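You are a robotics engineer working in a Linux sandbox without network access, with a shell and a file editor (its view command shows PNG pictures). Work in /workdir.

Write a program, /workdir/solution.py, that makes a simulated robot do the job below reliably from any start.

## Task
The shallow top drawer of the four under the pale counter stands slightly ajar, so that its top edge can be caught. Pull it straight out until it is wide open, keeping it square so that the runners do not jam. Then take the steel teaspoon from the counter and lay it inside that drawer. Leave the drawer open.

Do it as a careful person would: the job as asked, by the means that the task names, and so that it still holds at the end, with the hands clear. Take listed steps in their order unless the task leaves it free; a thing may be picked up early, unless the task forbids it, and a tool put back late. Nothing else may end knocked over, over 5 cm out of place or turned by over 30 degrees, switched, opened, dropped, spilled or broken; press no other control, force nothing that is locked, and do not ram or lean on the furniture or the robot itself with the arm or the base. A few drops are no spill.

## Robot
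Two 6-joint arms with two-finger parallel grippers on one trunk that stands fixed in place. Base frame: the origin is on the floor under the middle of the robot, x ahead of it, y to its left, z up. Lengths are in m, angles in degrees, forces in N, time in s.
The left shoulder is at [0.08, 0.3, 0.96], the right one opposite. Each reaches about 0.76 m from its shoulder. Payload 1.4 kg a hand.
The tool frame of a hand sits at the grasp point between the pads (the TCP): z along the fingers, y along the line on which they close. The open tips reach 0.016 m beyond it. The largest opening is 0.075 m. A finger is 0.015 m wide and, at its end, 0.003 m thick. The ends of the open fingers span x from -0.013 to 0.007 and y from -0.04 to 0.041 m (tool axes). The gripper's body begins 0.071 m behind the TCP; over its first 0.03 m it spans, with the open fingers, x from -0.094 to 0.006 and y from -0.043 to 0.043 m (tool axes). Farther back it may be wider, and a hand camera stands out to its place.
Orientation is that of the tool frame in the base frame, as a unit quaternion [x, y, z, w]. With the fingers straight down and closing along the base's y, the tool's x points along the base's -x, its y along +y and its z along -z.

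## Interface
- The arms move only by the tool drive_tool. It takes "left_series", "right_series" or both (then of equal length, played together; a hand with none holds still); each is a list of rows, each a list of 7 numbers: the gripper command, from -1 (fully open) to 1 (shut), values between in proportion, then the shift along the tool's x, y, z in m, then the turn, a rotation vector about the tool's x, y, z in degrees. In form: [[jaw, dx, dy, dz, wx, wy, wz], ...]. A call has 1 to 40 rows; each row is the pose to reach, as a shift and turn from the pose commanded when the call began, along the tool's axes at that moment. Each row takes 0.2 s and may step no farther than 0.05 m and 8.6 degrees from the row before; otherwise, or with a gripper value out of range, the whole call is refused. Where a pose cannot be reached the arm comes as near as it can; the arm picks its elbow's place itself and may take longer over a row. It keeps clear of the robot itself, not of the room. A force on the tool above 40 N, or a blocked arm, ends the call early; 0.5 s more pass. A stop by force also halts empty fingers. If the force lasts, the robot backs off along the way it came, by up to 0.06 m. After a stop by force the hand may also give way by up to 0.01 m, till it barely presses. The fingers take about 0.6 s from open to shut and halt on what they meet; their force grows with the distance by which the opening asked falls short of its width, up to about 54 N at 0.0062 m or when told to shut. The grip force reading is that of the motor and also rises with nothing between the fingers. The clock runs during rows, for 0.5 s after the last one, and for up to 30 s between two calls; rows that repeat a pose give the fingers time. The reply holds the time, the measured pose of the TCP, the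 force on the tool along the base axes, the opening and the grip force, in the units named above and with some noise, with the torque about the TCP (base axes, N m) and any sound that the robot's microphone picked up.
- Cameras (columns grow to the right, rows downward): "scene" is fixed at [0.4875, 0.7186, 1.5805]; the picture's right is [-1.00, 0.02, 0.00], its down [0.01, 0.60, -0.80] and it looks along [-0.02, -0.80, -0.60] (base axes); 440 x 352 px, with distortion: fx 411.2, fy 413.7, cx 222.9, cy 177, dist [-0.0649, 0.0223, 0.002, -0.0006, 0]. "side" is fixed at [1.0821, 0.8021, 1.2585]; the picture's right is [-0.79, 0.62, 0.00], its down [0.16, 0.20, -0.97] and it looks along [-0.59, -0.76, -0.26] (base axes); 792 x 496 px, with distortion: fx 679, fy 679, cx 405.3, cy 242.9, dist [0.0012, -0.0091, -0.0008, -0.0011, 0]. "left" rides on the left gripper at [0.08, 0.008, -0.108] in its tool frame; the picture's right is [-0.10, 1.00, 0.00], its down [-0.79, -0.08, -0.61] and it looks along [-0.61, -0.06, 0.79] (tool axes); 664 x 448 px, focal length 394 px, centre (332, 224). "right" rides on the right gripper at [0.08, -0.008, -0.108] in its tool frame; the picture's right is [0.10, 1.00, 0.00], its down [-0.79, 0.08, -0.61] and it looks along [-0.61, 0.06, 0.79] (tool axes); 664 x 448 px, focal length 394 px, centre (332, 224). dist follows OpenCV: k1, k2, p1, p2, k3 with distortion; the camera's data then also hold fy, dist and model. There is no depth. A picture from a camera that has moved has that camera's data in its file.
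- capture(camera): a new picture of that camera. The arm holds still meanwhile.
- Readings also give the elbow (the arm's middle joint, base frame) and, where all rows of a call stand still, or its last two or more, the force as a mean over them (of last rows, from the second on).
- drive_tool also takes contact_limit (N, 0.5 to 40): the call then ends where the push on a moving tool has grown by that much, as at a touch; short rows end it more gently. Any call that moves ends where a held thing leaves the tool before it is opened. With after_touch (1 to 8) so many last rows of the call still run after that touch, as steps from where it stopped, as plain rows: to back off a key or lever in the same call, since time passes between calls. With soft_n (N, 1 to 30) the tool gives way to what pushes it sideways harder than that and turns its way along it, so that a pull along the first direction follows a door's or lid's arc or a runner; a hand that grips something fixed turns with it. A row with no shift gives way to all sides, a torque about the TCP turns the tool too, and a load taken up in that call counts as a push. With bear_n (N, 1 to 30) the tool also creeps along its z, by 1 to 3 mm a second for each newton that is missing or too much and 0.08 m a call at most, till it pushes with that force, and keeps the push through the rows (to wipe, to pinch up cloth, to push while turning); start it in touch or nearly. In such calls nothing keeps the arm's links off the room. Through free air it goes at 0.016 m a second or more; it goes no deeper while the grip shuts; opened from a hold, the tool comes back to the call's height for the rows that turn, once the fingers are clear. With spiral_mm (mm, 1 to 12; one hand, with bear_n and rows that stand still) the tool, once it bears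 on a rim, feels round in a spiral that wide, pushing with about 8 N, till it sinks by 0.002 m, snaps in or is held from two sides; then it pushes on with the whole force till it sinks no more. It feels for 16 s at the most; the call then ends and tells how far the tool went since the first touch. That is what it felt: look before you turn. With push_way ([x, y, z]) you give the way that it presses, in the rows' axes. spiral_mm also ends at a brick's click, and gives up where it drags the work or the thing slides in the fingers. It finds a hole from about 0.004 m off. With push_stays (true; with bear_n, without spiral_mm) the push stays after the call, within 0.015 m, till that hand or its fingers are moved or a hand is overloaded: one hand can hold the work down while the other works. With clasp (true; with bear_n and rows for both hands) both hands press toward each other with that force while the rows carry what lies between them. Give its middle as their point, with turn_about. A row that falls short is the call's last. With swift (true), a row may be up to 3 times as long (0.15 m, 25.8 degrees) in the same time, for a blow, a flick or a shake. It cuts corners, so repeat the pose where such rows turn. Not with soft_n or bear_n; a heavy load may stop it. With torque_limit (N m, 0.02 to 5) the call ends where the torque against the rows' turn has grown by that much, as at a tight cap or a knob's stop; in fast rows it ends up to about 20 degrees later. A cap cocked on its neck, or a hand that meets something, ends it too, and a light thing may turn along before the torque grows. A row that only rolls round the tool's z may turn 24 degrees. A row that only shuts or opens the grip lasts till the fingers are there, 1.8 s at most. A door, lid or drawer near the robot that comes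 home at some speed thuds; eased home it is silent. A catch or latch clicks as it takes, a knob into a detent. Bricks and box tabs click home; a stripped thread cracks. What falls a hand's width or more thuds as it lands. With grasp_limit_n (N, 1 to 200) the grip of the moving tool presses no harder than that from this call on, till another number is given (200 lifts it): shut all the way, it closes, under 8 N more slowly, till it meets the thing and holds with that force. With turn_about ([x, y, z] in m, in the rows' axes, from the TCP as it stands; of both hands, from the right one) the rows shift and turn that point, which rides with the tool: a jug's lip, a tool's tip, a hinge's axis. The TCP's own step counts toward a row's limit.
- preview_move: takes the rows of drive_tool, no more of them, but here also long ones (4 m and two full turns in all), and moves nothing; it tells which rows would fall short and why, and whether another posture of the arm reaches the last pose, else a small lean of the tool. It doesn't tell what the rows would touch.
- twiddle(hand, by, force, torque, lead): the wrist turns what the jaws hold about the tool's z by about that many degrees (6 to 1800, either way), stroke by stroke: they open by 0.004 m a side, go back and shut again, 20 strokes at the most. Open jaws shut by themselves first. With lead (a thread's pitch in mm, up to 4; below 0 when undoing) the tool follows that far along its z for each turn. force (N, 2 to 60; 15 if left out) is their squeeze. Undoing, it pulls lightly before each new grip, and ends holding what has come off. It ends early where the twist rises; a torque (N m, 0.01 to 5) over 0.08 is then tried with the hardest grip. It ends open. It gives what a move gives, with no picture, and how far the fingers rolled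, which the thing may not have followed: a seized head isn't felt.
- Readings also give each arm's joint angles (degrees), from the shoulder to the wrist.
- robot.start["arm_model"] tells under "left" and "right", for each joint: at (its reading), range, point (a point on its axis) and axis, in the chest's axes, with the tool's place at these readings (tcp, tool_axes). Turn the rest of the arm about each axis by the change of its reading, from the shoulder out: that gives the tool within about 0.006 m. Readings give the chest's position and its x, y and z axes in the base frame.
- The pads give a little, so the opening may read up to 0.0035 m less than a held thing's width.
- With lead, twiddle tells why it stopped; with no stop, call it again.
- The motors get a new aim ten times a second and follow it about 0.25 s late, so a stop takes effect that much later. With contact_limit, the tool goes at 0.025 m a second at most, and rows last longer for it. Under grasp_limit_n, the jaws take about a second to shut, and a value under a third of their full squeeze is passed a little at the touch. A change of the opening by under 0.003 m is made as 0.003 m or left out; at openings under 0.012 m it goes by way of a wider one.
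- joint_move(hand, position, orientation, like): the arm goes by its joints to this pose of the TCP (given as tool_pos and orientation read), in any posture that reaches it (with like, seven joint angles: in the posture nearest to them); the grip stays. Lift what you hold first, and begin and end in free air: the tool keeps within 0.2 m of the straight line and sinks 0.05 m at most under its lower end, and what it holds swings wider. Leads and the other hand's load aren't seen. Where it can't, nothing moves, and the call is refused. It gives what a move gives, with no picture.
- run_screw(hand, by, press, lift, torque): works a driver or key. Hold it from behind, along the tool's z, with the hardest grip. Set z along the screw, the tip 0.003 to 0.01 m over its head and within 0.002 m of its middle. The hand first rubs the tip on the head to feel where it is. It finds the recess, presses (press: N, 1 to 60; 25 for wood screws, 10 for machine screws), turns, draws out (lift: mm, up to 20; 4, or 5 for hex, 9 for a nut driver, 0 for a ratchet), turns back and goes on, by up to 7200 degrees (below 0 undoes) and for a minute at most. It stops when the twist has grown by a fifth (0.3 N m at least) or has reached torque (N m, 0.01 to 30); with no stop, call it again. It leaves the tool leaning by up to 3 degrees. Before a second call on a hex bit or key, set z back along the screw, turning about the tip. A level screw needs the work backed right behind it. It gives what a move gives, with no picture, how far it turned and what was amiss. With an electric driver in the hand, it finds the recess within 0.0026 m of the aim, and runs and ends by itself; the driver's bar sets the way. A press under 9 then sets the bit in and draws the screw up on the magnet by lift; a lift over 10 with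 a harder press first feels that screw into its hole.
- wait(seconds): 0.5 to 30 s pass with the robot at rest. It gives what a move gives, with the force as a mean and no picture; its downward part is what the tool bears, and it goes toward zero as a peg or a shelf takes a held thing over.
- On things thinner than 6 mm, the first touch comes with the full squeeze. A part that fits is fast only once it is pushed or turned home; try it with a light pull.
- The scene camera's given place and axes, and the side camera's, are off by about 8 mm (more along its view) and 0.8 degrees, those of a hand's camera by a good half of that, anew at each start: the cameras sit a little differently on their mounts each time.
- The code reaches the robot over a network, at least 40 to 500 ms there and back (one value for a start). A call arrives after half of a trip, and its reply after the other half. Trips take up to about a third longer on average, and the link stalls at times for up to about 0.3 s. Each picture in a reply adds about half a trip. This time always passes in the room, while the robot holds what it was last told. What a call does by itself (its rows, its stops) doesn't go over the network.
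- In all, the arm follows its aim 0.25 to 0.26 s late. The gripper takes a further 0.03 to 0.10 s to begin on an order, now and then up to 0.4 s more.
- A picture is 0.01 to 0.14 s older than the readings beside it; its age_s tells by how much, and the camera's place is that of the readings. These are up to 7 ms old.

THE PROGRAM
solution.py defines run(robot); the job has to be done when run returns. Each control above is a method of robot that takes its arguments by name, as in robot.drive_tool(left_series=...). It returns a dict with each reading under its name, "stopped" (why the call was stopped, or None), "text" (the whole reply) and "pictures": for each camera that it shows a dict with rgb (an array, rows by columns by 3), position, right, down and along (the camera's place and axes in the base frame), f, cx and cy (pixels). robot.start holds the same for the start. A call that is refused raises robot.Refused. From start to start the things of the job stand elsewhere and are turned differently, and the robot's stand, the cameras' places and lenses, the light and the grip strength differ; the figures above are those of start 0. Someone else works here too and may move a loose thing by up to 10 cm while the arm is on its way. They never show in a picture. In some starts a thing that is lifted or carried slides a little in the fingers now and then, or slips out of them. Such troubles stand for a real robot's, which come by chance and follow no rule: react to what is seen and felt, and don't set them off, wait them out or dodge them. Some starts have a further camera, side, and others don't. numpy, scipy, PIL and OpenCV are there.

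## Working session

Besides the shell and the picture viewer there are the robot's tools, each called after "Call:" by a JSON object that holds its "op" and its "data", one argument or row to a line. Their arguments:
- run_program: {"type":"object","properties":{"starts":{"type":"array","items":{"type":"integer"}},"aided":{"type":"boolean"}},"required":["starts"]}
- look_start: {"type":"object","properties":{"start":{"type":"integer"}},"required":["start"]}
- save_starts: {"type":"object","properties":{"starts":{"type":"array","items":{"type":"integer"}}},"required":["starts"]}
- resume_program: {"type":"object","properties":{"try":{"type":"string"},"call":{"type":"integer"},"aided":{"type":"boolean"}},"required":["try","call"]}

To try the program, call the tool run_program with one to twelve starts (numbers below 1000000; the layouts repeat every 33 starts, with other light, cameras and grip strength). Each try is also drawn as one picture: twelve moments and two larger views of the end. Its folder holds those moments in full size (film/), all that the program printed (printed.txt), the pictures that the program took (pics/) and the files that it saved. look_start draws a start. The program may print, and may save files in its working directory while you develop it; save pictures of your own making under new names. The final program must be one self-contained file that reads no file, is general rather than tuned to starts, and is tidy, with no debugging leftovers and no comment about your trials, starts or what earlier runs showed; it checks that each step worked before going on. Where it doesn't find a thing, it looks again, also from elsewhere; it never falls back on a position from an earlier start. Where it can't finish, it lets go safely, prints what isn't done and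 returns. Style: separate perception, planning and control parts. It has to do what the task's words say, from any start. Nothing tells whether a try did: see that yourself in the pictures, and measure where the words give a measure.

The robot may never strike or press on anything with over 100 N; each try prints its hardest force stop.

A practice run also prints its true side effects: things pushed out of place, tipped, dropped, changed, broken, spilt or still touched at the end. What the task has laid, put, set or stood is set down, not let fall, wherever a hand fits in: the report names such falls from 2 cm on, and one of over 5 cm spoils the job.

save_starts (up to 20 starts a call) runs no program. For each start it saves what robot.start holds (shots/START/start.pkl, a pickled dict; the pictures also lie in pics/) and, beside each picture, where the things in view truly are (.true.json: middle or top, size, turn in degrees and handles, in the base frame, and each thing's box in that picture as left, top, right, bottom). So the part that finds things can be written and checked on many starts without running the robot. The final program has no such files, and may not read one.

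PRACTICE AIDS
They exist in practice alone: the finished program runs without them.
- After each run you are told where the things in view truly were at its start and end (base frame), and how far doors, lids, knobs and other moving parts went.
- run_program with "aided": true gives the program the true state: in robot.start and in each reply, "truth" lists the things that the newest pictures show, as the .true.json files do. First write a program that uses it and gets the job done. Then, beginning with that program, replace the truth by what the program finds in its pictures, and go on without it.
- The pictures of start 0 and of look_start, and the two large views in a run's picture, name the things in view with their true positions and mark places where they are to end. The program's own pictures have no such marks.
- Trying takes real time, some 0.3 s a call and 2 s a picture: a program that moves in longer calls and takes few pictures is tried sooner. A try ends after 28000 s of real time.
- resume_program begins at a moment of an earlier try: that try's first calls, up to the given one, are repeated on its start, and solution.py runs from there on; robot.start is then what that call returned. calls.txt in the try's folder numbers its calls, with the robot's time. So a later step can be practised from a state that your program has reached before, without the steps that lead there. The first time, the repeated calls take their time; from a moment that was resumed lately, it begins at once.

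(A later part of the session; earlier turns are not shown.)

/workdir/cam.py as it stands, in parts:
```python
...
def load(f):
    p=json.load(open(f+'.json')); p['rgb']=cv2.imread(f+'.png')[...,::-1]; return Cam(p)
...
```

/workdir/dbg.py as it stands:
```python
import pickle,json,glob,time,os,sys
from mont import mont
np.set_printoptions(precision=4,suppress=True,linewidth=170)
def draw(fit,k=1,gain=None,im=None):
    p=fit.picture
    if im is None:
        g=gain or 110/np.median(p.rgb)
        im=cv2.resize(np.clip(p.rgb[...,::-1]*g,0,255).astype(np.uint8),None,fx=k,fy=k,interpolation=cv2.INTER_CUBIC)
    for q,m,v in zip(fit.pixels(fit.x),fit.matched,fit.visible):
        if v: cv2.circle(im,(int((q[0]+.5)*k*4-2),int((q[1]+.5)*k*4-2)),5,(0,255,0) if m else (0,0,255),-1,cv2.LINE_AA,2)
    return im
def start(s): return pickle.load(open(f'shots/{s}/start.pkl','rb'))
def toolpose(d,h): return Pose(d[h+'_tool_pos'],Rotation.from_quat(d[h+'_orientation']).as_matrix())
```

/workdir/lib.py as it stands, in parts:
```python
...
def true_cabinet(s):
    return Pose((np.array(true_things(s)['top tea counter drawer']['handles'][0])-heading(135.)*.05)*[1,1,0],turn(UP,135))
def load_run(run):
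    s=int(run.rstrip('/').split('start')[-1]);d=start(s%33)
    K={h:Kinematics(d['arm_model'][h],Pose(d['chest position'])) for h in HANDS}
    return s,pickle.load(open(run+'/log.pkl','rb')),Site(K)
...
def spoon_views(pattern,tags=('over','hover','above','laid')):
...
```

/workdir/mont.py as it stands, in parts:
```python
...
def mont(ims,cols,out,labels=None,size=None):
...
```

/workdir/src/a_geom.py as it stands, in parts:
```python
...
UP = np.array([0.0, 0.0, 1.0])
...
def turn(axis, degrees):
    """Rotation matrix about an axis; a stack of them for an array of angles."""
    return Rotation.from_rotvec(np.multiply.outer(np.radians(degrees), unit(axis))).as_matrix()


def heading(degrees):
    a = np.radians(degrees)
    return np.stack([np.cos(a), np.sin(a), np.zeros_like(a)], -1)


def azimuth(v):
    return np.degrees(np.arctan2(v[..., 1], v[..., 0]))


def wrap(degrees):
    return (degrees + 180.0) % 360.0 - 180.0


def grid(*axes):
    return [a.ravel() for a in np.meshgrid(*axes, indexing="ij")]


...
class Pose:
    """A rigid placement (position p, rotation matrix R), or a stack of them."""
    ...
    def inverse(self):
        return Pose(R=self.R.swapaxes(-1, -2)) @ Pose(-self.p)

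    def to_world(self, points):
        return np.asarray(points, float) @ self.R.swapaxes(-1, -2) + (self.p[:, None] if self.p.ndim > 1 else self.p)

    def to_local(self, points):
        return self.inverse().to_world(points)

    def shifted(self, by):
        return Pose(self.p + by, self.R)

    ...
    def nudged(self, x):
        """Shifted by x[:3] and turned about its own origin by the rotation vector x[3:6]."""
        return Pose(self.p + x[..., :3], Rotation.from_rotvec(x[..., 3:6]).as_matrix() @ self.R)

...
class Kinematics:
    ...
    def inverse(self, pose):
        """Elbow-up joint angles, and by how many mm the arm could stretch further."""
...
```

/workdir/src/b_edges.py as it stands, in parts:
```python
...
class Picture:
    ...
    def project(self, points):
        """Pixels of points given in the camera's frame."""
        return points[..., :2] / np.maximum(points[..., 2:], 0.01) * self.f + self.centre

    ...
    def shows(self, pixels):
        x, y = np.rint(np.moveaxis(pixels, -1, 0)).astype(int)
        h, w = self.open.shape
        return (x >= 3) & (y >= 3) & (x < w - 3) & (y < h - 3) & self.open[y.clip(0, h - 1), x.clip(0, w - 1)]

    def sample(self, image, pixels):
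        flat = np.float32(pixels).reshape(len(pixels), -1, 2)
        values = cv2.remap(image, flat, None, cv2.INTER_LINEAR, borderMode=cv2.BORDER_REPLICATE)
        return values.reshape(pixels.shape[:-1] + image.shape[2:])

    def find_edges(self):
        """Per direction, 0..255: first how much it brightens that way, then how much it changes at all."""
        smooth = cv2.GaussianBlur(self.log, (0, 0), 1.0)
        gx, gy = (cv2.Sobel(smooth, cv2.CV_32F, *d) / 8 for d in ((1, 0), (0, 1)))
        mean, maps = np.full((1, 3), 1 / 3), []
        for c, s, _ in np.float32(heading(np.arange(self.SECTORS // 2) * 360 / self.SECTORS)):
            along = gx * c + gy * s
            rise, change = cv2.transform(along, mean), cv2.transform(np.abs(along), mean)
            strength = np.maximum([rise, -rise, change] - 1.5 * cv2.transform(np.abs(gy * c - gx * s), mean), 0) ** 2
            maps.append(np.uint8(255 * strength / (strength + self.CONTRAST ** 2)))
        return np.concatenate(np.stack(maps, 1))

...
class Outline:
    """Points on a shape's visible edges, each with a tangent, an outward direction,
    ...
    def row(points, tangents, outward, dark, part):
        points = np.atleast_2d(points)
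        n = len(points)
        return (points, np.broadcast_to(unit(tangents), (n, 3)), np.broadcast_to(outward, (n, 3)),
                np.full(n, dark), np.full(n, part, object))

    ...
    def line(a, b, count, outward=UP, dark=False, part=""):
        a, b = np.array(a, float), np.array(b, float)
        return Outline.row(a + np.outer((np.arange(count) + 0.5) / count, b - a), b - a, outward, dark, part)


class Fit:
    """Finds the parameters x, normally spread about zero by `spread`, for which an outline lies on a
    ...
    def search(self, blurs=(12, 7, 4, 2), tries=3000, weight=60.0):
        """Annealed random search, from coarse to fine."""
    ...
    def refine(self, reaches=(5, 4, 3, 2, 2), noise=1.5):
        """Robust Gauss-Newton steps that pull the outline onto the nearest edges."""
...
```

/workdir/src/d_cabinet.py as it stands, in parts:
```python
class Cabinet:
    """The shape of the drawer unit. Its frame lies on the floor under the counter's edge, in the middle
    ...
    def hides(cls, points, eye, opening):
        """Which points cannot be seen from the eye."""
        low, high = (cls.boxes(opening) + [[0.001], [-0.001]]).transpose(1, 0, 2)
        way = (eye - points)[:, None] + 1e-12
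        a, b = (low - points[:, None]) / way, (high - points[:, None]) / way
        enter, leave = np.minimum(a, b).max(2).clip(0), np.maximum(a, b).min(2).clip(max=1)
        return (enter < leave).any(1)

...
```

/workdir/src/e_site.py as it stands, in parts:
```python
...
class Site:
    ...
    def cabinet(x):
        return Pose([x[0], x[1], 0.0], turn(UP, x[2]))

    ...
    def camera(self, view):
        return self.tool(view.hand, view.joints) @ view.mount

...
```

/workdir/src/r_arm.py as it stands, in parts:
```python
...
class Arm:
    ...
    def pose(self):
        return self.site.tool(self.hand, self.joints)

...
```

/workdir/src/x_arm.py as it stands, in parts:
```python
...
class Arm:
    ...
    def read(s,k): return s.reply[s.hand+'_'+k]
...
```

```bash
cd /workdir && cat runs/008_start47/printed.txt | cut -c1-200 | grep -v '^ *$' | head -70; cat runs/008_start47/calls.txt | cut -c1-110 | sed -n 1,200p | awk 'NR%4==0' | head -30
```

```text
  look 1 cal innov [-9.9  5.3  0.5] [ 0.2 -0.8  0.1] share 0.94 222 open 0.0501
  look 2 cal innov [-1.5  0.3 -1.5] [ 0.2 -0.1 -0. ] share 0.94 183 open 0.0501
  look 3 cal innov [-4.4  3.7 -4.5] [3.  0.5 3.1] share 0.94 171 open 0.0501
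  look 4 cal innov [-0.6  0.4  0.6] [ 0.1  0.1 -0. ] share 0.92 146 open 0.0502
  look 5 pull innov [-3.2  1.  -2.1] [ 0.3 -0.2  0.1] share 0.92 95 open 0.0501
  look 6 pull innov [-0.5  0.1 -1.3] [ 0.1 -0.   0.1] share 0.91 86 open 0.0501
  look 7 pull innov [-0.3  0.9 -0.2] [-0.2  0.3  0.1] share 0.82 62 open 0.4649
opening 0.4649 0.4595
  look 8 over innov [3.2 2.  4.9] [-1.2  0.4 -0.2] share 0.84 87 open 0.4649
  look 9 over innov [-2.1 -0.3  1. ] [-0.4  0.  -0.1] share 0.93 53 open 0.4649
  look 10 over innov [-0.9  0.   0.1] [ 0.   0.1 -0. ] share 0.88 49 open 0.4649
spoon [-0.099  0.175  0.91 ] -1.0 r 0.582 [-158.   40.] 23.0
  r t 70.6 n 1 at [0.0048 0.297  1.099 ] q [15. 25. 47. 80. 91.  4.] F [-3.2, -2.3, -3.7] op 0.0499 0.1  
  r t 72.7 n 7 at [-0.0453  0.1976  0.9882] q [ 21.  39.  54.  55. 118.  41.] F [-5.5, -2.4, -2.5] op 0.0499 0.1  
  look 11 none
  r t 74.8 n 3 at [-0.0803  0.1809  0.9605] q [ 18.  48.  45.  53. 117.  38.] F [-10.9, -3.4, -2.1] op 0.0499 0.1  
  look 12 none
goal [-0.0926  0.1773  0.9258]
  r t 77.0 n 5 at [-0.094   0.173   0.9301] q [ 17.  51.  47.  48. 116.  37.] F [-2.6, -0.6, 1.1] op 0.0499 0.1  
  r t 77.8 n 1 at [-0.0942  0.1735  0.9254] q [ 17.  50.  50.  45. 116.  37.] F [-7.8, -2.7, -0.8] op 0.0499 0.1  
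  r t 78.6 n 1 at [-0.0936  0.1753  0.9252] q [ 17.  50.  49.  46. 116.  37.] F [-7.7, -2.5, -1.4] op 0.0499 0.0  
  look 13 none
  r t 80.6 n 1 at [-0.095   0.1777  0.9249] q [ 17.  50.  50.  47. 116.  37.] F [4.2, 1.4, 4.5] op 0.0022 50.8  
  look 14 none
gripped 0.0022 [-0.098  0.171  0.921] 12.0 90 [0.901, 0.941]
  r t 82.8 n 5 at [-0.0819  0.188   0.9434] q [ 18.  50.  45.  55. 116.  38.] F [-2.7, -1.0, -3.3] op 0.0022 51.3  
  r t 84.1 n 3 at [-0.0803  0.1814  0.9575] q [ 18.  49.  44.  55. 116.  38.] F [12.3, 4.4, 3.3] op 0.0022 51.2  
  look 15 none
lifted 0.0022 [-0.085  0.176  0.952] 12.0 89 [0.931, 0.973]
place [   0.14     0.105    0.77  -158.341   35.       0.   ]
  r t 90.9 n 19 at [0.1464 0.1028 0.837 ] q [ 44.  63.  44.  56. 124.  66.] F [-9.4, -10.2, -1.3] op 0.0022 51.3  
  look 16 held innov [ 0.  -1.2  1.2] [-0.1  0.1  0. ] share 0.97 29 open 0.4649
carried True 0.0022 [0.141 0.096 0.83 ] 12.0 90 [0.806, 0.854]
  r t 92.7 n 2 at [0.1467 0.1062 0.8098] q [ 43.  64.  46.  52. 123.  66.] F [1.4, 2.7, 1.1] op 0.0022 50.8  
  r t 94.3 n 5 at [0.1461 0.1042 0.7899] q [ 43.  66.  47.  50. 123.  66.] F [0.9, 1.7, 1.9] op 0.0022 51.1  
  r t 95.3 n 2 at [0.1431 0.1013 0.7882] q [ 43.  66.  48.  48. 124.  66.] F [6.6, 7.5, 2.6] op 0.0022 51.1  
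  r t 96.3 n 2 at [0.1438 0.102  0.7876] q [ 43.  66.  48.  48. 124.  66.] F [3.0, 2.7, 3.1] op 0.0022 50.8  
  look 17 none
down 0.0022 [0.136 0.095 0.781] 12.0 89 [0.757, 0.805]
  r t 98.3 n 1 at [0.1461 0.1019 0.7862] q [ 43.  66.  48.  48. 123.  66.] F [-1.2, -0.4, 2.6] op 0.0301 0.0  
  r t 99.7 n 4 at [0.1466 0.1216 0.8215] q [ 43.  66.  40.  62. 122.  66.] F [-3.8, -4.6, -1.3] op 0.0301 0.1  
  look 18 none
laid [0.139 0.11  0.775] -11.0 13 [0.764, 0.785]
  r t 103.5 n 11 at [0.1551 0.202  0.9688] q [37. 45. 43. 79. 91.  4.] F [-6.8, -4.8, -4.2] op 0.0301 0.1  
  look 19 laid innov [-1.8  0.1  0.6] [ 0.2  0.1 -0. ] share 0.83 30 open 0.4654
  r t 108.3 n 17 at [-0.0716  0.5535  1.0791] q [-25.  -2.  85.  73.  90.  -0.] F [3.9, -1.2, 3.7] op 0.0301 0.0  
opening 0.4649 0.4595
spoon [-0.099  0.175  0.91 ] -1.0 r 0.582 [-158.   40.] 23.0
gripped 0.0022 [-0.098  0.171  0.921] 12.0 90 [0.901, 0.941]
lifted 0.0022 [-0.085  0.176  0.952] 12.0 89 [0.931, 0.973]
place [   0.14     0.105    0.77  -158.341   35.       0.   ]
carried True 0.0022 [0.141 0.096 0.83 ] 12.0 90 [0.806, 0.854]
down 0.0022 [0.136 0.095 0.781] 12.0 89 [0.757, 0.805]
laid [0.139 0.11  0.775] -11.0 13 [0.764, 0.785]
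4 7.3 s capture
8 17.6 s drive_tool
12 27.3 s capture
16 37.7 s drive_tool
20 44.9 s drive_tool
24 55.9 s drive_tool
28 62.1 s drive_tool
32 66.5 s capture
36 72.7 s drive_tool
40 74.8 s capture
44 78.7 s capture
48 84.1 s drive_tool
52 92.7 s drive_tool
56 96.4 s capture
60 99.8 s capture
```

```bash
cd /workdir && rm -rf src_bak2 && cp -r src src_bak2 && cat > src/f_things.py <<'E'


class Spoon:
    """The shape of the teaspoon. Its frame lies on the surface under its middle, with x toward the bowl."""

    LENGTH = 0.14
    HANDLE = np.array([[-0.068, 0.0035, 0.0035], [-0.058, 0.0046, 0.002], [-0.04, 0.0045, 0.004],
                       [-0.02, 0.0036, 0.008], [0.0, 0.0027, 0.012], [0.02, 0.0025, 0.0135]])
    BOWL, BOWL_RADII = np.array([0.047, 0.0, 0.012]), np.array([0.0235, 0.0145, 0.0])

    @classmethod
    def outline(cls):
        rim = heading(np.linspace(-160.0, 160.0, 24))
        rows = [Outline.row(cls.BOWL + rim * cls.BOWL_RADII, np.cross(UP, rim) * cls.BOWL_RADII, rim, False, "bowl")]
        for side in (-1, 1):
            edge = cls.HANDLE * [1, side, 1]
            rows += [Outline.line(a, b, 3, [0, side, 0], part="handle") for a, b in zip(edge, edge[1:])]
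        rows.append(Outline.line([-0.07, -0.002, 0.004], [-0.07, 0.002, 0.004], 2, [-1, 0, 0], part="handle"))
        return Outline(rows)


class SpoonSighting:
    """The spoon's outline fitted to a picture, starting from a guess of its pose."""

    SPREAD = np.array([0.004, 0.004, 0.002, 0.05, 0.02, 0.04])

    def __init__(self, picture, camera, guess, doubt=1.0):
        def place(points, x):
            return (camera.inverse() @ guess @ Pose().nudged(x)).to_world(points)

        self.picture = picture
        self.fit = Fit(picture, Spoon.outline(), place, self.SPREAD * [doubt, doubt, 1, 1, 1, doubt])
        self.fit.search((int(5 * doubt), 3, 2), int(400 * doubt)).refine((3, 2, 2))
        fitted = guess @ Pose().nudged(self.fit.x)
        self.pose = Pose([*fitted.p[:2], guess.p[2]], turn(UP, azimuth(fitted.R[:, 0])))
        self.edges = self.fit.evidence(*self.fit.normals(self.fit.x), 3)
        self.match = self.edges.sum() / max(self.fit.visible.sum(), 20)

    def probe(self, image, points):
        """An image's values at points of the spoon's frame, and which of these are in sight."""
        pixels = self.picture.project(self.fit.place(points, self.fit.x))
        return self.picture.sample(image, pixels[None])[0], self.picture.shows(pixels)

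    def likeness(self):
        """The log-odds that this is the spoon: edges all round it, a glinting bowl, plain surroundings,
        and the same surface on both sides of the handle."""
        outline, visible = self.fit.outline, self.fit.visible
        handle = outline.part == "handle"
        if min(visible.mean(), visible[~handle].mean()) < 0.7:
            return -np.inf
        sections = np.split(np.arange(len(visible)), [6, 12, 18, 24, 31, 39, 46])
        weakest = np.sort([self.edges[s][visible[s]].mean() for s in sections if visible[s].sum() > 2])[:2].mean()
        inside = np.concatenate([heading(np.arange(0.0, 360.0, 15.0)) * size for size in (0.3, 0.55, 0.8)])
        bowl, shown = self.probe(self.picture.log.mean(2), Spoon.BOWL + inside * Spoon.BOWL_RADII)
        glint = min(np.ptp(np.percentile(bowl[shown], [8, 92])), 0.8)
        around, shown = self.probe(self.picture.texture(1.2, 0.15), outline.points * [1, 1, 0.5] + 0.018 * outline.outward)
        clutter = around[shown].sum() / max(shown.sum(), 1)
        beside = outline.points[handle & (outline.outward[:, 1] > 0)] + [0.0, 0.004, 0.0]
        (left, left_shown), (right, right_shown) = (self.probe(self.picture.log, beside * [1, s, 1]) for s in (1, -1))
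        shown = left_shown & right_shown
        step = np.abs(left - right).mean(1).clip(max=0.3)[shown].sum() / max(shown.sum(), 1)
        return (14 * weakest + 8 * self.edges[handle & visible].mean() + 5 * glint - 110 * clutter - 16 * step - 6.5)


def resting_places(camera, picture, opening):
    """A grid of the points on the counter and on the drawer's floor that a picture shows from near."""
    step = 0.004
    counter = grid(np.arange(-0.3, 0.04, step), np.arange(Cabinet.FREE_END, 0.8, step), [Cabinet.TOP])
    drawer = grid(np.arange(-0.1, opening + Cabinet.INNER_FRONT, step),
                  np.arange(-Cabinet.INNER_HALF, Cabinet.INNER_HALF, step), [Cabinet.FLOOR])
    points = np.r_[np.stack(counter, 1), np.stack(drawer, 1)]
    sight = camera.p - points
    pixels_per_metre = picture.f * sight[:, 2] / (sight ** 2).sum(1)
    points = points[picture.shows(picture.project(camera.to_local(points))) & (pixels_per_metre > 400)]
    return points[~Cabinet.hides(points, camera.p, opening)]


def support(picture, camera, outline, poses, blur):
    """For each pose of an outline: the sum of its edge evidence, and how many of its points are in sight."""
    fit = Fit(picture, outline, lambda points, x: (camera.inverse() @ poses).to_world(points), [1.0])
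    pixels, normals = fit.normals(fit.x)
    return np.array([fit.evidence(pixels, normals, blur).sum(1), picture.shows(pixels).sum(1)])


def search_spoon(picture, camera, opening):
    """Tries the spoon with its bowl on each glinting spot. Returns the likeliest pose and its log-odds."""
    spots = resting_places(camera, picture, opening)
    if len(spots) == 0:
        return None, -np.inf
    glint = cv2.GaussianBlur(picture.texture(0.1, 0.25), (0, 0), 1.5)

    def mean_glint(radius):
        ring = spots[:, None] + Spoon.BOWL[2] * UP + radius * heading(np.arange(0.0, 360.0, 45.0))
        return picture.sample(glint, picture.project(camera.to_local(ring))).mean(1)

    spots = spots[np.argsort(mean_glint(0.032) - (mean_glint(0.006) + mean_glint(0.013)) / 2)[:400]]
    which, yaw = grid(np.arange(len(spots)), np.arange(0.0, 360.0, 5.0))
    poses = Pose(spots[which] - Spoon.BOWL[0] * heading(yaw), turn(UP, yaw))
    score = support(picture, camera, Spoon.outline(), poses, 5)[0]
    score[(poses.p[:, 2] > Cabinet.WALL_TOP) & (poses.p[:, 0] > 0.02)] = -np.inf
    found = []
    for _ in range(8):
        guess = poses[score.argmax()]
        seen = SpoonSighting(picture, camera, guess)
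        found.append((seen.pose, seen.likeness()))
        score[np.linalg.norm(poses.p - guess.p, axis=1) < 0.025] = -np.inf
    return max(found, key=lambda candidate: candidate[1])


class Mugs:
    """Gathers from several pictures where mugs stand on the counter."""

    RADIUS, HEIGHT = 0.039, 0.095
    HANDLE = np.array([[0.046, 0.0, 0.08], [0.061, 0.0, 0.079], [0.072, 0.0, 0.062], [0.07, 0.0, 0.042],
                       [0.058, 0.0, 0.025], [0.044, 0.0, 0.018]])

    def __init__(self):
        self.spots = np.stack(grid(np.arange(-0.36, -0.03, 0.004), np.arange(-0.28, 0.7, 0.004), [Cabinet.TOP]), 1)
        self.votes, self.views = np.zeros((2, len(self.spots))), []

    @classmethod
    def outline(cls):
        """A mug's body as seen from the direction of x."""
        rim, foot = heading(np.arange(0.0, 360.0, 15.0)), heading(np.linspace(-55.0, 55.0, 8))
        rows = [Outline.row(cls.RADIUS * rim + cls.HEIGHT * UP, np.cross(UP, rim), rim, False, "rim"),
                Outline.row(0.037 * foot + 0.002 * UP, np.cross(UP, foot), foot, False, "foot")]
        for side in heading(np.array([-84.0, 84.0])):
            rows.append(Outline.line(cls.RADIUS * side + 0.012 * UP, cls.RADIUS * side + cls.HEIGHT * UP, 10, side))
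        return Outline(rows)

    def add(self, picture, camera):
        facing = Pose(self.spots, turn(UP, azimuth(camera.p - self.spots)))
        self.votes += support(picture, camera, self.outline(), facing, 5)
        self.views.append((picture, camera))

    def handle_direction(self, spot):
        yaw = np.arange(0.0, 360.0, 10.0)
        outline = Outline([Outline.line(a, b, 3) for a, b in zip(self.HANDLE, self.HANDLE[1:])])
        evidence, count = sum(support(picture, camera, outline, Pose(spot, turn(UP, yaw)), 9)
                              * (np.abs(wrap(yaw - azimuth(camera.p - spot))) < 125) for picture, camera in self.views)
        return heading(yaw[(evidence / (count + 25)).argmax()])

    def columns(self):
        """Upright cylinders (x, y, radius) round each mug's body and handle."""
        score, columns = self.votes[0] / (self.votes[1] + 30), []
        while score.max() > 0.33:
            spot = self.spots[score.argmax()]
            columns += [[*spot[:2], self.RADIUS], [*(spot + 0.058 * self.handle_direction(spot))[:2], 0.02]]
            score[np.linalg.norm(self.spots - spot, axis=1) < 0.09] = 0.0
        return np.reshape(columns, (-1, 3))
E
python - <<'E'
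s=open('/workdir/src/b_edges.py').read()
s=s.replace('''    def find_edges(self):''','''    def texture(self, blur, most):
        """How much the brightness varies round each pixel."""
        grey = cv2.GaussianBlur(self.log.mean(2), (0, 0), blur)
        return np.minimum(cv2.morphologyEx(grey, cv2.MORPH_GRADIENT, np.ones((3, 3))), most)

    def find_edges(self):''')
open('/workdir/src/b_edges.py','w').write(s)
E
cat > t27.py <<'E'
exec(open('lib.py').read())
rng=np.random.default_rng(0);T=[];F=[];out=[]
for d in spoon_views(sys.argv[1],('over','hover','above','laid')):
    p,cam,sp=d['view'].picture,d['cam'],d['spoon'];t0=time.time()
    if d['tag'] in('over','laid'):
        q,sc=search_spoon(p,cam,d['opening']);e=q is not None and np.linalg.norm(q.p-sp.p)
        out.append(f"{d['s']}/{d['i']}{d['tag'][0]} {sc:.1f} {e*1e3:.0f}")
    else:
        g=sp.nudged(rng.standard_normal(6)*[.004,.004,0,0,0,.04]);s=SpoonSighting(p,cam,g,1.6)
        T.append([d['s'],d['i'],d['tag'][0]=='a',s.fit.visible.mean(),s.match,s.likeness(),*((s.pose.p-sp.p)@sp.R)[:2]*1e3,wrap(azimuth(s.pose.R[:,0])-azimuth(sp.R[:,0]))])
        for k in range(6):
            a=azimuth(sp.R[:,0])+180*k if k<2 else rng.uniform(0,360)
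            s=SpoonSighting(p,cam,sp.shifted(heading(a)*rng.uniform(.04,.09)),1.6);F.append([k,s.match,s.fit.visible.mean(),s.likeness(),np.linalg.norm(s.pose.p-sp.p)])
np.set_printoptions(precision=2)
print(' | '.join(out));print(np.array(T));F=np.array(F);print(F[np.argsort(-F[:,1])[:10]])
E
time python t27.py 'runs/00[78]*'
```

```text
0/8o 2.0 14 | 0/9o 2.0 6 | 0/10o 7.4 2 | 0/18l 3.0 15 | 0/19l 8.7 4 | 21/8o -4.0 442 | 21/9o 4.5 3 | 21/10o 5.6 1 | 21/18l 4.9 4 | 21/19l 6.2 4 | 24/8o 4.5 2 | 24/9o -3.6 269 | 24/10o -4.4 229 | 24/18l 1.4 2 | 24/19l 2.5 2 | 30/8o -2.4 238 | 30/9o -4.4 240 | 30/10o -5.2 223 | 30/20l -6.6 223 | 30/21l 5.9 2 | 39/8o -4.9 544 | 39/9o -3.3 27 | 39/10o 8.9 1 | 47/8o -2.5 372 | 47/9o 5.5 3 | 47/10o 6.5 0 | 47/18l 7.0 5 | 47/19l 8.3 3 | 49/8o -4.8 483 | 49/9o 3.1 3 | 49/10o 4.8 7 | 49/24l 0.8 6 | 49/25l 5.7 7 | 56/8o -0.3 479 | 56/9o -0.2 4 | 56/10o 5.2 0 | 56/18l -5.3 177 | 56/19l 7.6 4 | 64/8o 8.0 2 | 64/9o -2.4 224 | 64/10o 2.6 3 | 64/19l -0.2 8 | 64/20l 6.8 6
[[ 0.   11.    0.    1.    0.73  3.64  2.38 -2.59  0.82]
 [ 0.   12.    1.    0.98  0.63  0.64  6.02  0.29  1.54]
 [21.   11.    0.    1.    0.65  3.07  0.7  -0.97 -1.46]
 [21.   12.    1.    1.    0.56 -0.06 -0.52 -1.58 -1.82]
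 [24.   11.    0.    1.    0.7   9.2  -0.82 -0.13 -0.43]
 [24.   12.    1.    1.    0.63  4.83 -1.13 -0.56  0.5 ]
 [30.   11.    0.    1.    0.67  5.81 -0.09  1.48 -0.28]
 [30.   12.    1.    0.71  0.79  6.78  0.13 -0.05  0.05]
 [30.   13.    1.    1.    0.7   7.82 -1.95  1.52 -0.12]
 [30.   14.    1.    1.    0.57  2.84 -3.74 -0.32  0.67]
 [39.   11.    0.    1.    0.59 -4.48 -0.65  1.37 -3.18]
 [47.   11.    0.    1.    0.74  4.56  3.03  2.35  0.75]
 [47.   12.    1.    1.    0.7   3.1  -1.06  2.94  0.4 ]
 [49.   11.    0.    1.    0.6   3.36 -4.43  4.95  0.11]
 [49.   12.    1.    1.    0.64  3.39 -2.86  9.5   1.24]
 [49.   17.    0.    1.    0.52  1.81  3.49  0.84  4.94]
 [49.   18.    1.    0.84  0.45  -inf  6.48 -0.22  4.2 ]
 [56.   11.    0.    1.    0.63  3.76 -2.67 -0.46  0.05]
 [56.   12.    1.    0.91  0.53  0.93  2.12 -2.39 -0.09]
 [64.   11.    0.    1.    0.72  6.03  1.91  1.41  0.14]
 [64.   12.    0.    1.    0.46 -2.29  1.01  1.28 -1.96]
 [64.   13.    1.    1.    0.55 -2.12 -4.18 -2.47 -4.48]]
[[  3.     0.55   1.    -3.38   0.03]
 [  4.     0.53   1.    -3.88   0.03]
 [  0.     0.49   0.57   -inf   0.05]
 [  0.     0.46   0.43   -inf   0.08]
 [  2.     0.45   0.84  -1.24   0.02]
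 [  5.     0.44   0.54   -inf   0.05]
 [  4.     0.44   0.36   -inf   0.08]
 [  0.     0.41   0.91 -10.19   0.06]
 [  1.     0.4    0.71  -1.73   0.03]
 [  2.     0.4    0.57   -inf   0.07]]
real	0m37.759s
user	0m32.542s
sys	0m3.089s
```

```bash
cd /workdir && cat > t28.py <<'E'
exec(open('lib.py').read())
want=eval(sys.argv[1]);ims=[];lab=[]
for d in spoon_views(sys.argv[2] if len(sys.argv)>2 else 'runs/00[78]*',('over','hover','above','laid')):
    if (d['s'],d['i']) in want:
        p,cam,sp=d['view'].picture,d['cam'],d['spoon'];s=SpoonSighting(p,cam,sp);ims.append(draw(s.fit));lab.append(f"{d['s']} {d['i']} {s.match:.2f} {s.likeness():.1f}")
mont(ims,3,'v/a.png',lab)
E
python t28.py "[(30,8),(39,11),(64,12),(64,13),(49,18),(56,8)]"
```

```text
(no output)
```

View /workdir/v/a.png

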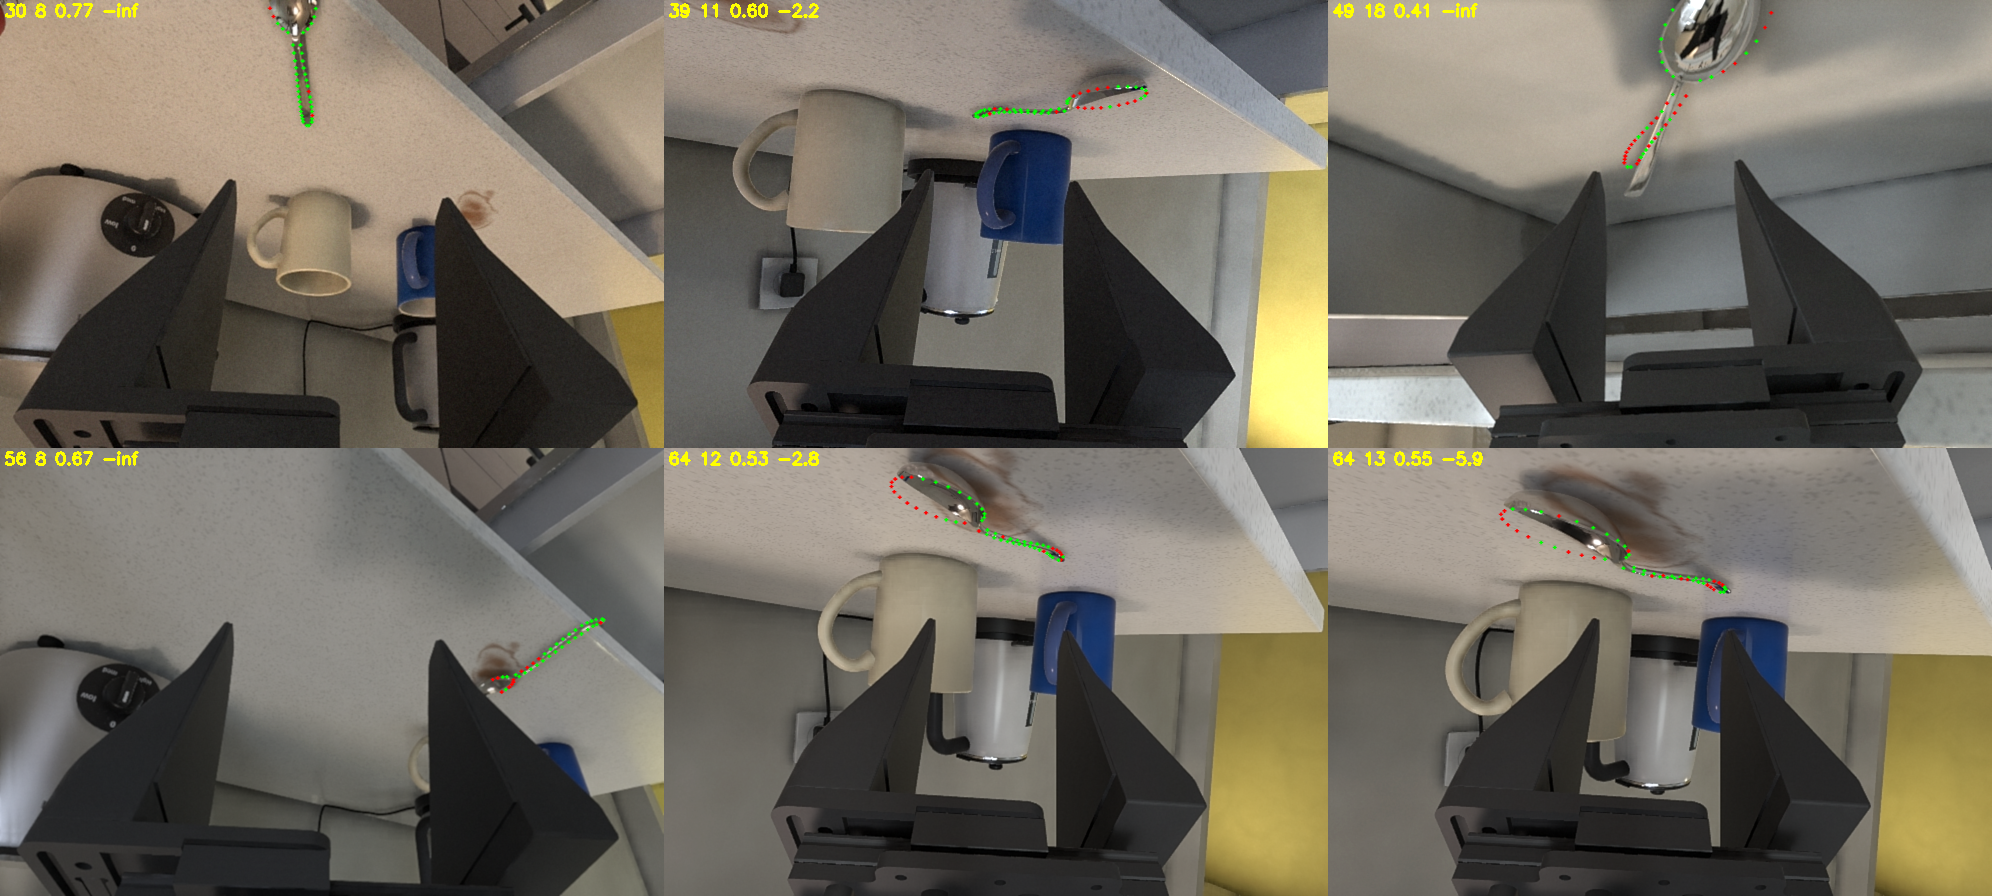

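```bash
cd /workdir && cat > t29.py <<'E'
exec(open('lib.py').read())
for run in sorted(glob.glob('runs/00[78]*')):
    s,L,site=load_run(run);C=true_cabinet(s);o=[]
    def free(Cb):
        c=Cb.to_world([Cabinet.FACE,Cabinet.FRONT_HALF,0]);return (0.16-c[0])/Cb.R[0,0]
    now=[t['now'] for l in L[7:] for t in l['truth'] if 'top tea' in t['name']]
    print(s,'true free',round(free(C),4),'est',[round(free(site.cabinet(L[i]['x'])),4) for i in (4,6,7,-1)],'open est',L[7]['x'][3].round(4),L[-1]['x'][3].round(4),'true',now[0],now[-1])
E
python t29.py
```

```text
Traceback (most recent call last):
  File "/workdir/t29.py", line 6, in <module>
    now=[t['now'] for l in L[7:] for t in l['truth'] if 'top tea' in t['name']]
         ~^^^^^^^
KeyError: 'now'
```

```bash
cd /workdir && sed -i "s/'top tea' in t\['name'\]/t['name']=='top tea counter drawer' and 'now' in t/" t29.py && python t29.py; python - <<'E'
import pickle
L=pickle.load(open('/workdir/runs/008_start47/log.pkl','rb'))
print({t['name'] for l in L for t in l['truth']})
print([t for l in L[7:9] for t in l['truth'] if 'top tea' in t['name']])
E
```

```text
0 true free 0.5789 est [np.float64(0.5878), np.float64(0.5869), np.float64(0.5864), np.float64(0.5847)] open est 0.4618 0.4625 true 0.4542 0.4542
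21 true free 0.5789 est [np.float64(0.5878), np.float64(0.5851), np.float64(0.5848), np.float64(0.585)] open est 0.4573 0.4559 true 0.4495 0.4495
24 true free 0.6298 est [np.float64(0.6359), np.float64(0.6351), np.float64(0.635), np.float64(0.6334)] open est 0.4605 0.4589 true 0.4529 0.4529
30 true free 0.6298 est [np.float64(0.6361), np.float64(0.6347), np.float64(0.6347), np.float64(0.6345)] open est 0.4609 0.4615 true 0.4537 0.4537
39 true free 0.5294 est [np.float64(0.5363), np.float64(0.5344), np.float64(0.5346), np.float64(0.5342)] open est 0.4671 0.4671 true 0.4603 0.4603
45 true free 0.429 est [np.float64(0.4358), np.float64(0.4366), np.float64(0.4372), np.float64(0.4374)] open est 0.4347 0.4322 true 0.4308 0.4294
47 true free 0.4799 est [np.float64(0.4866), np.float64(0.4849), np.float64(0.4853), np.float64(0.4866)] open est 0.4649 0.4654 true 0.4595 0.4595
49 true free 0.4799 est [np.float64(0.4902), np.float64(0.4862), np.float64(0.4869), np.float64(0.4838)] open est 0.4623 0.4622 true 0.46 0.4599
56 true free 0.429 est [np.float64(0.4357), np.float64(0.4335), np.float64(0.4332), np.float64(0.4326)] open est 0.4391 0.4385 true 0.4308 0.4307
64 true free 0.6298 est [np.float64(0.6371), np.float64(0.6367), np.float64(0.6373), np.float64(0.6376)] open est 0.4804 0.4807 true 0.475 0.4749
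{'electric cooking pot heat dial', 'top tea counter drawer', 'top tea counter drawer inside', 'electric cooking pot', 'kitchen timer', 'electric cooking pot lid', 'kettle switch', 'teaspoon', 'dial', 'mug', 'kettle base', 'second tea counter drawer', 'kettle'}
[{'name': 'top tea counter drawer', 'centre': [0.526, 0.164, 0.787], 'handles': [[0.353, 0.337, 0.805]], 'moves': 'slides', 'axis': [-0.71, 0.71, 0.0], 'now': 0.4595, 'shut_open': [0.0, 0.475]}, {'name': 'top tea counter drawer inside', 'top': [0.573, 0.117, 0.768], 'size': [0.494, 0.486], 'yaw': -135.0}, {'name': 'top tea counter drawer', 'centre': [0.526, 0.164, 0.787], 'handles': [[0.353, 0.337, 0.805]], 'moves': 'slides', 'axis': [-0.71, 0.71, 0.0], 'now': 0.4595, 'shut_open': [0.0, 0.475]}, {'name': 'top tea counter drawer inside', 'top': [0.573, 0.117, 0.768], 'size': [0.494, 0.486], 'yaw': -135.0}]
```

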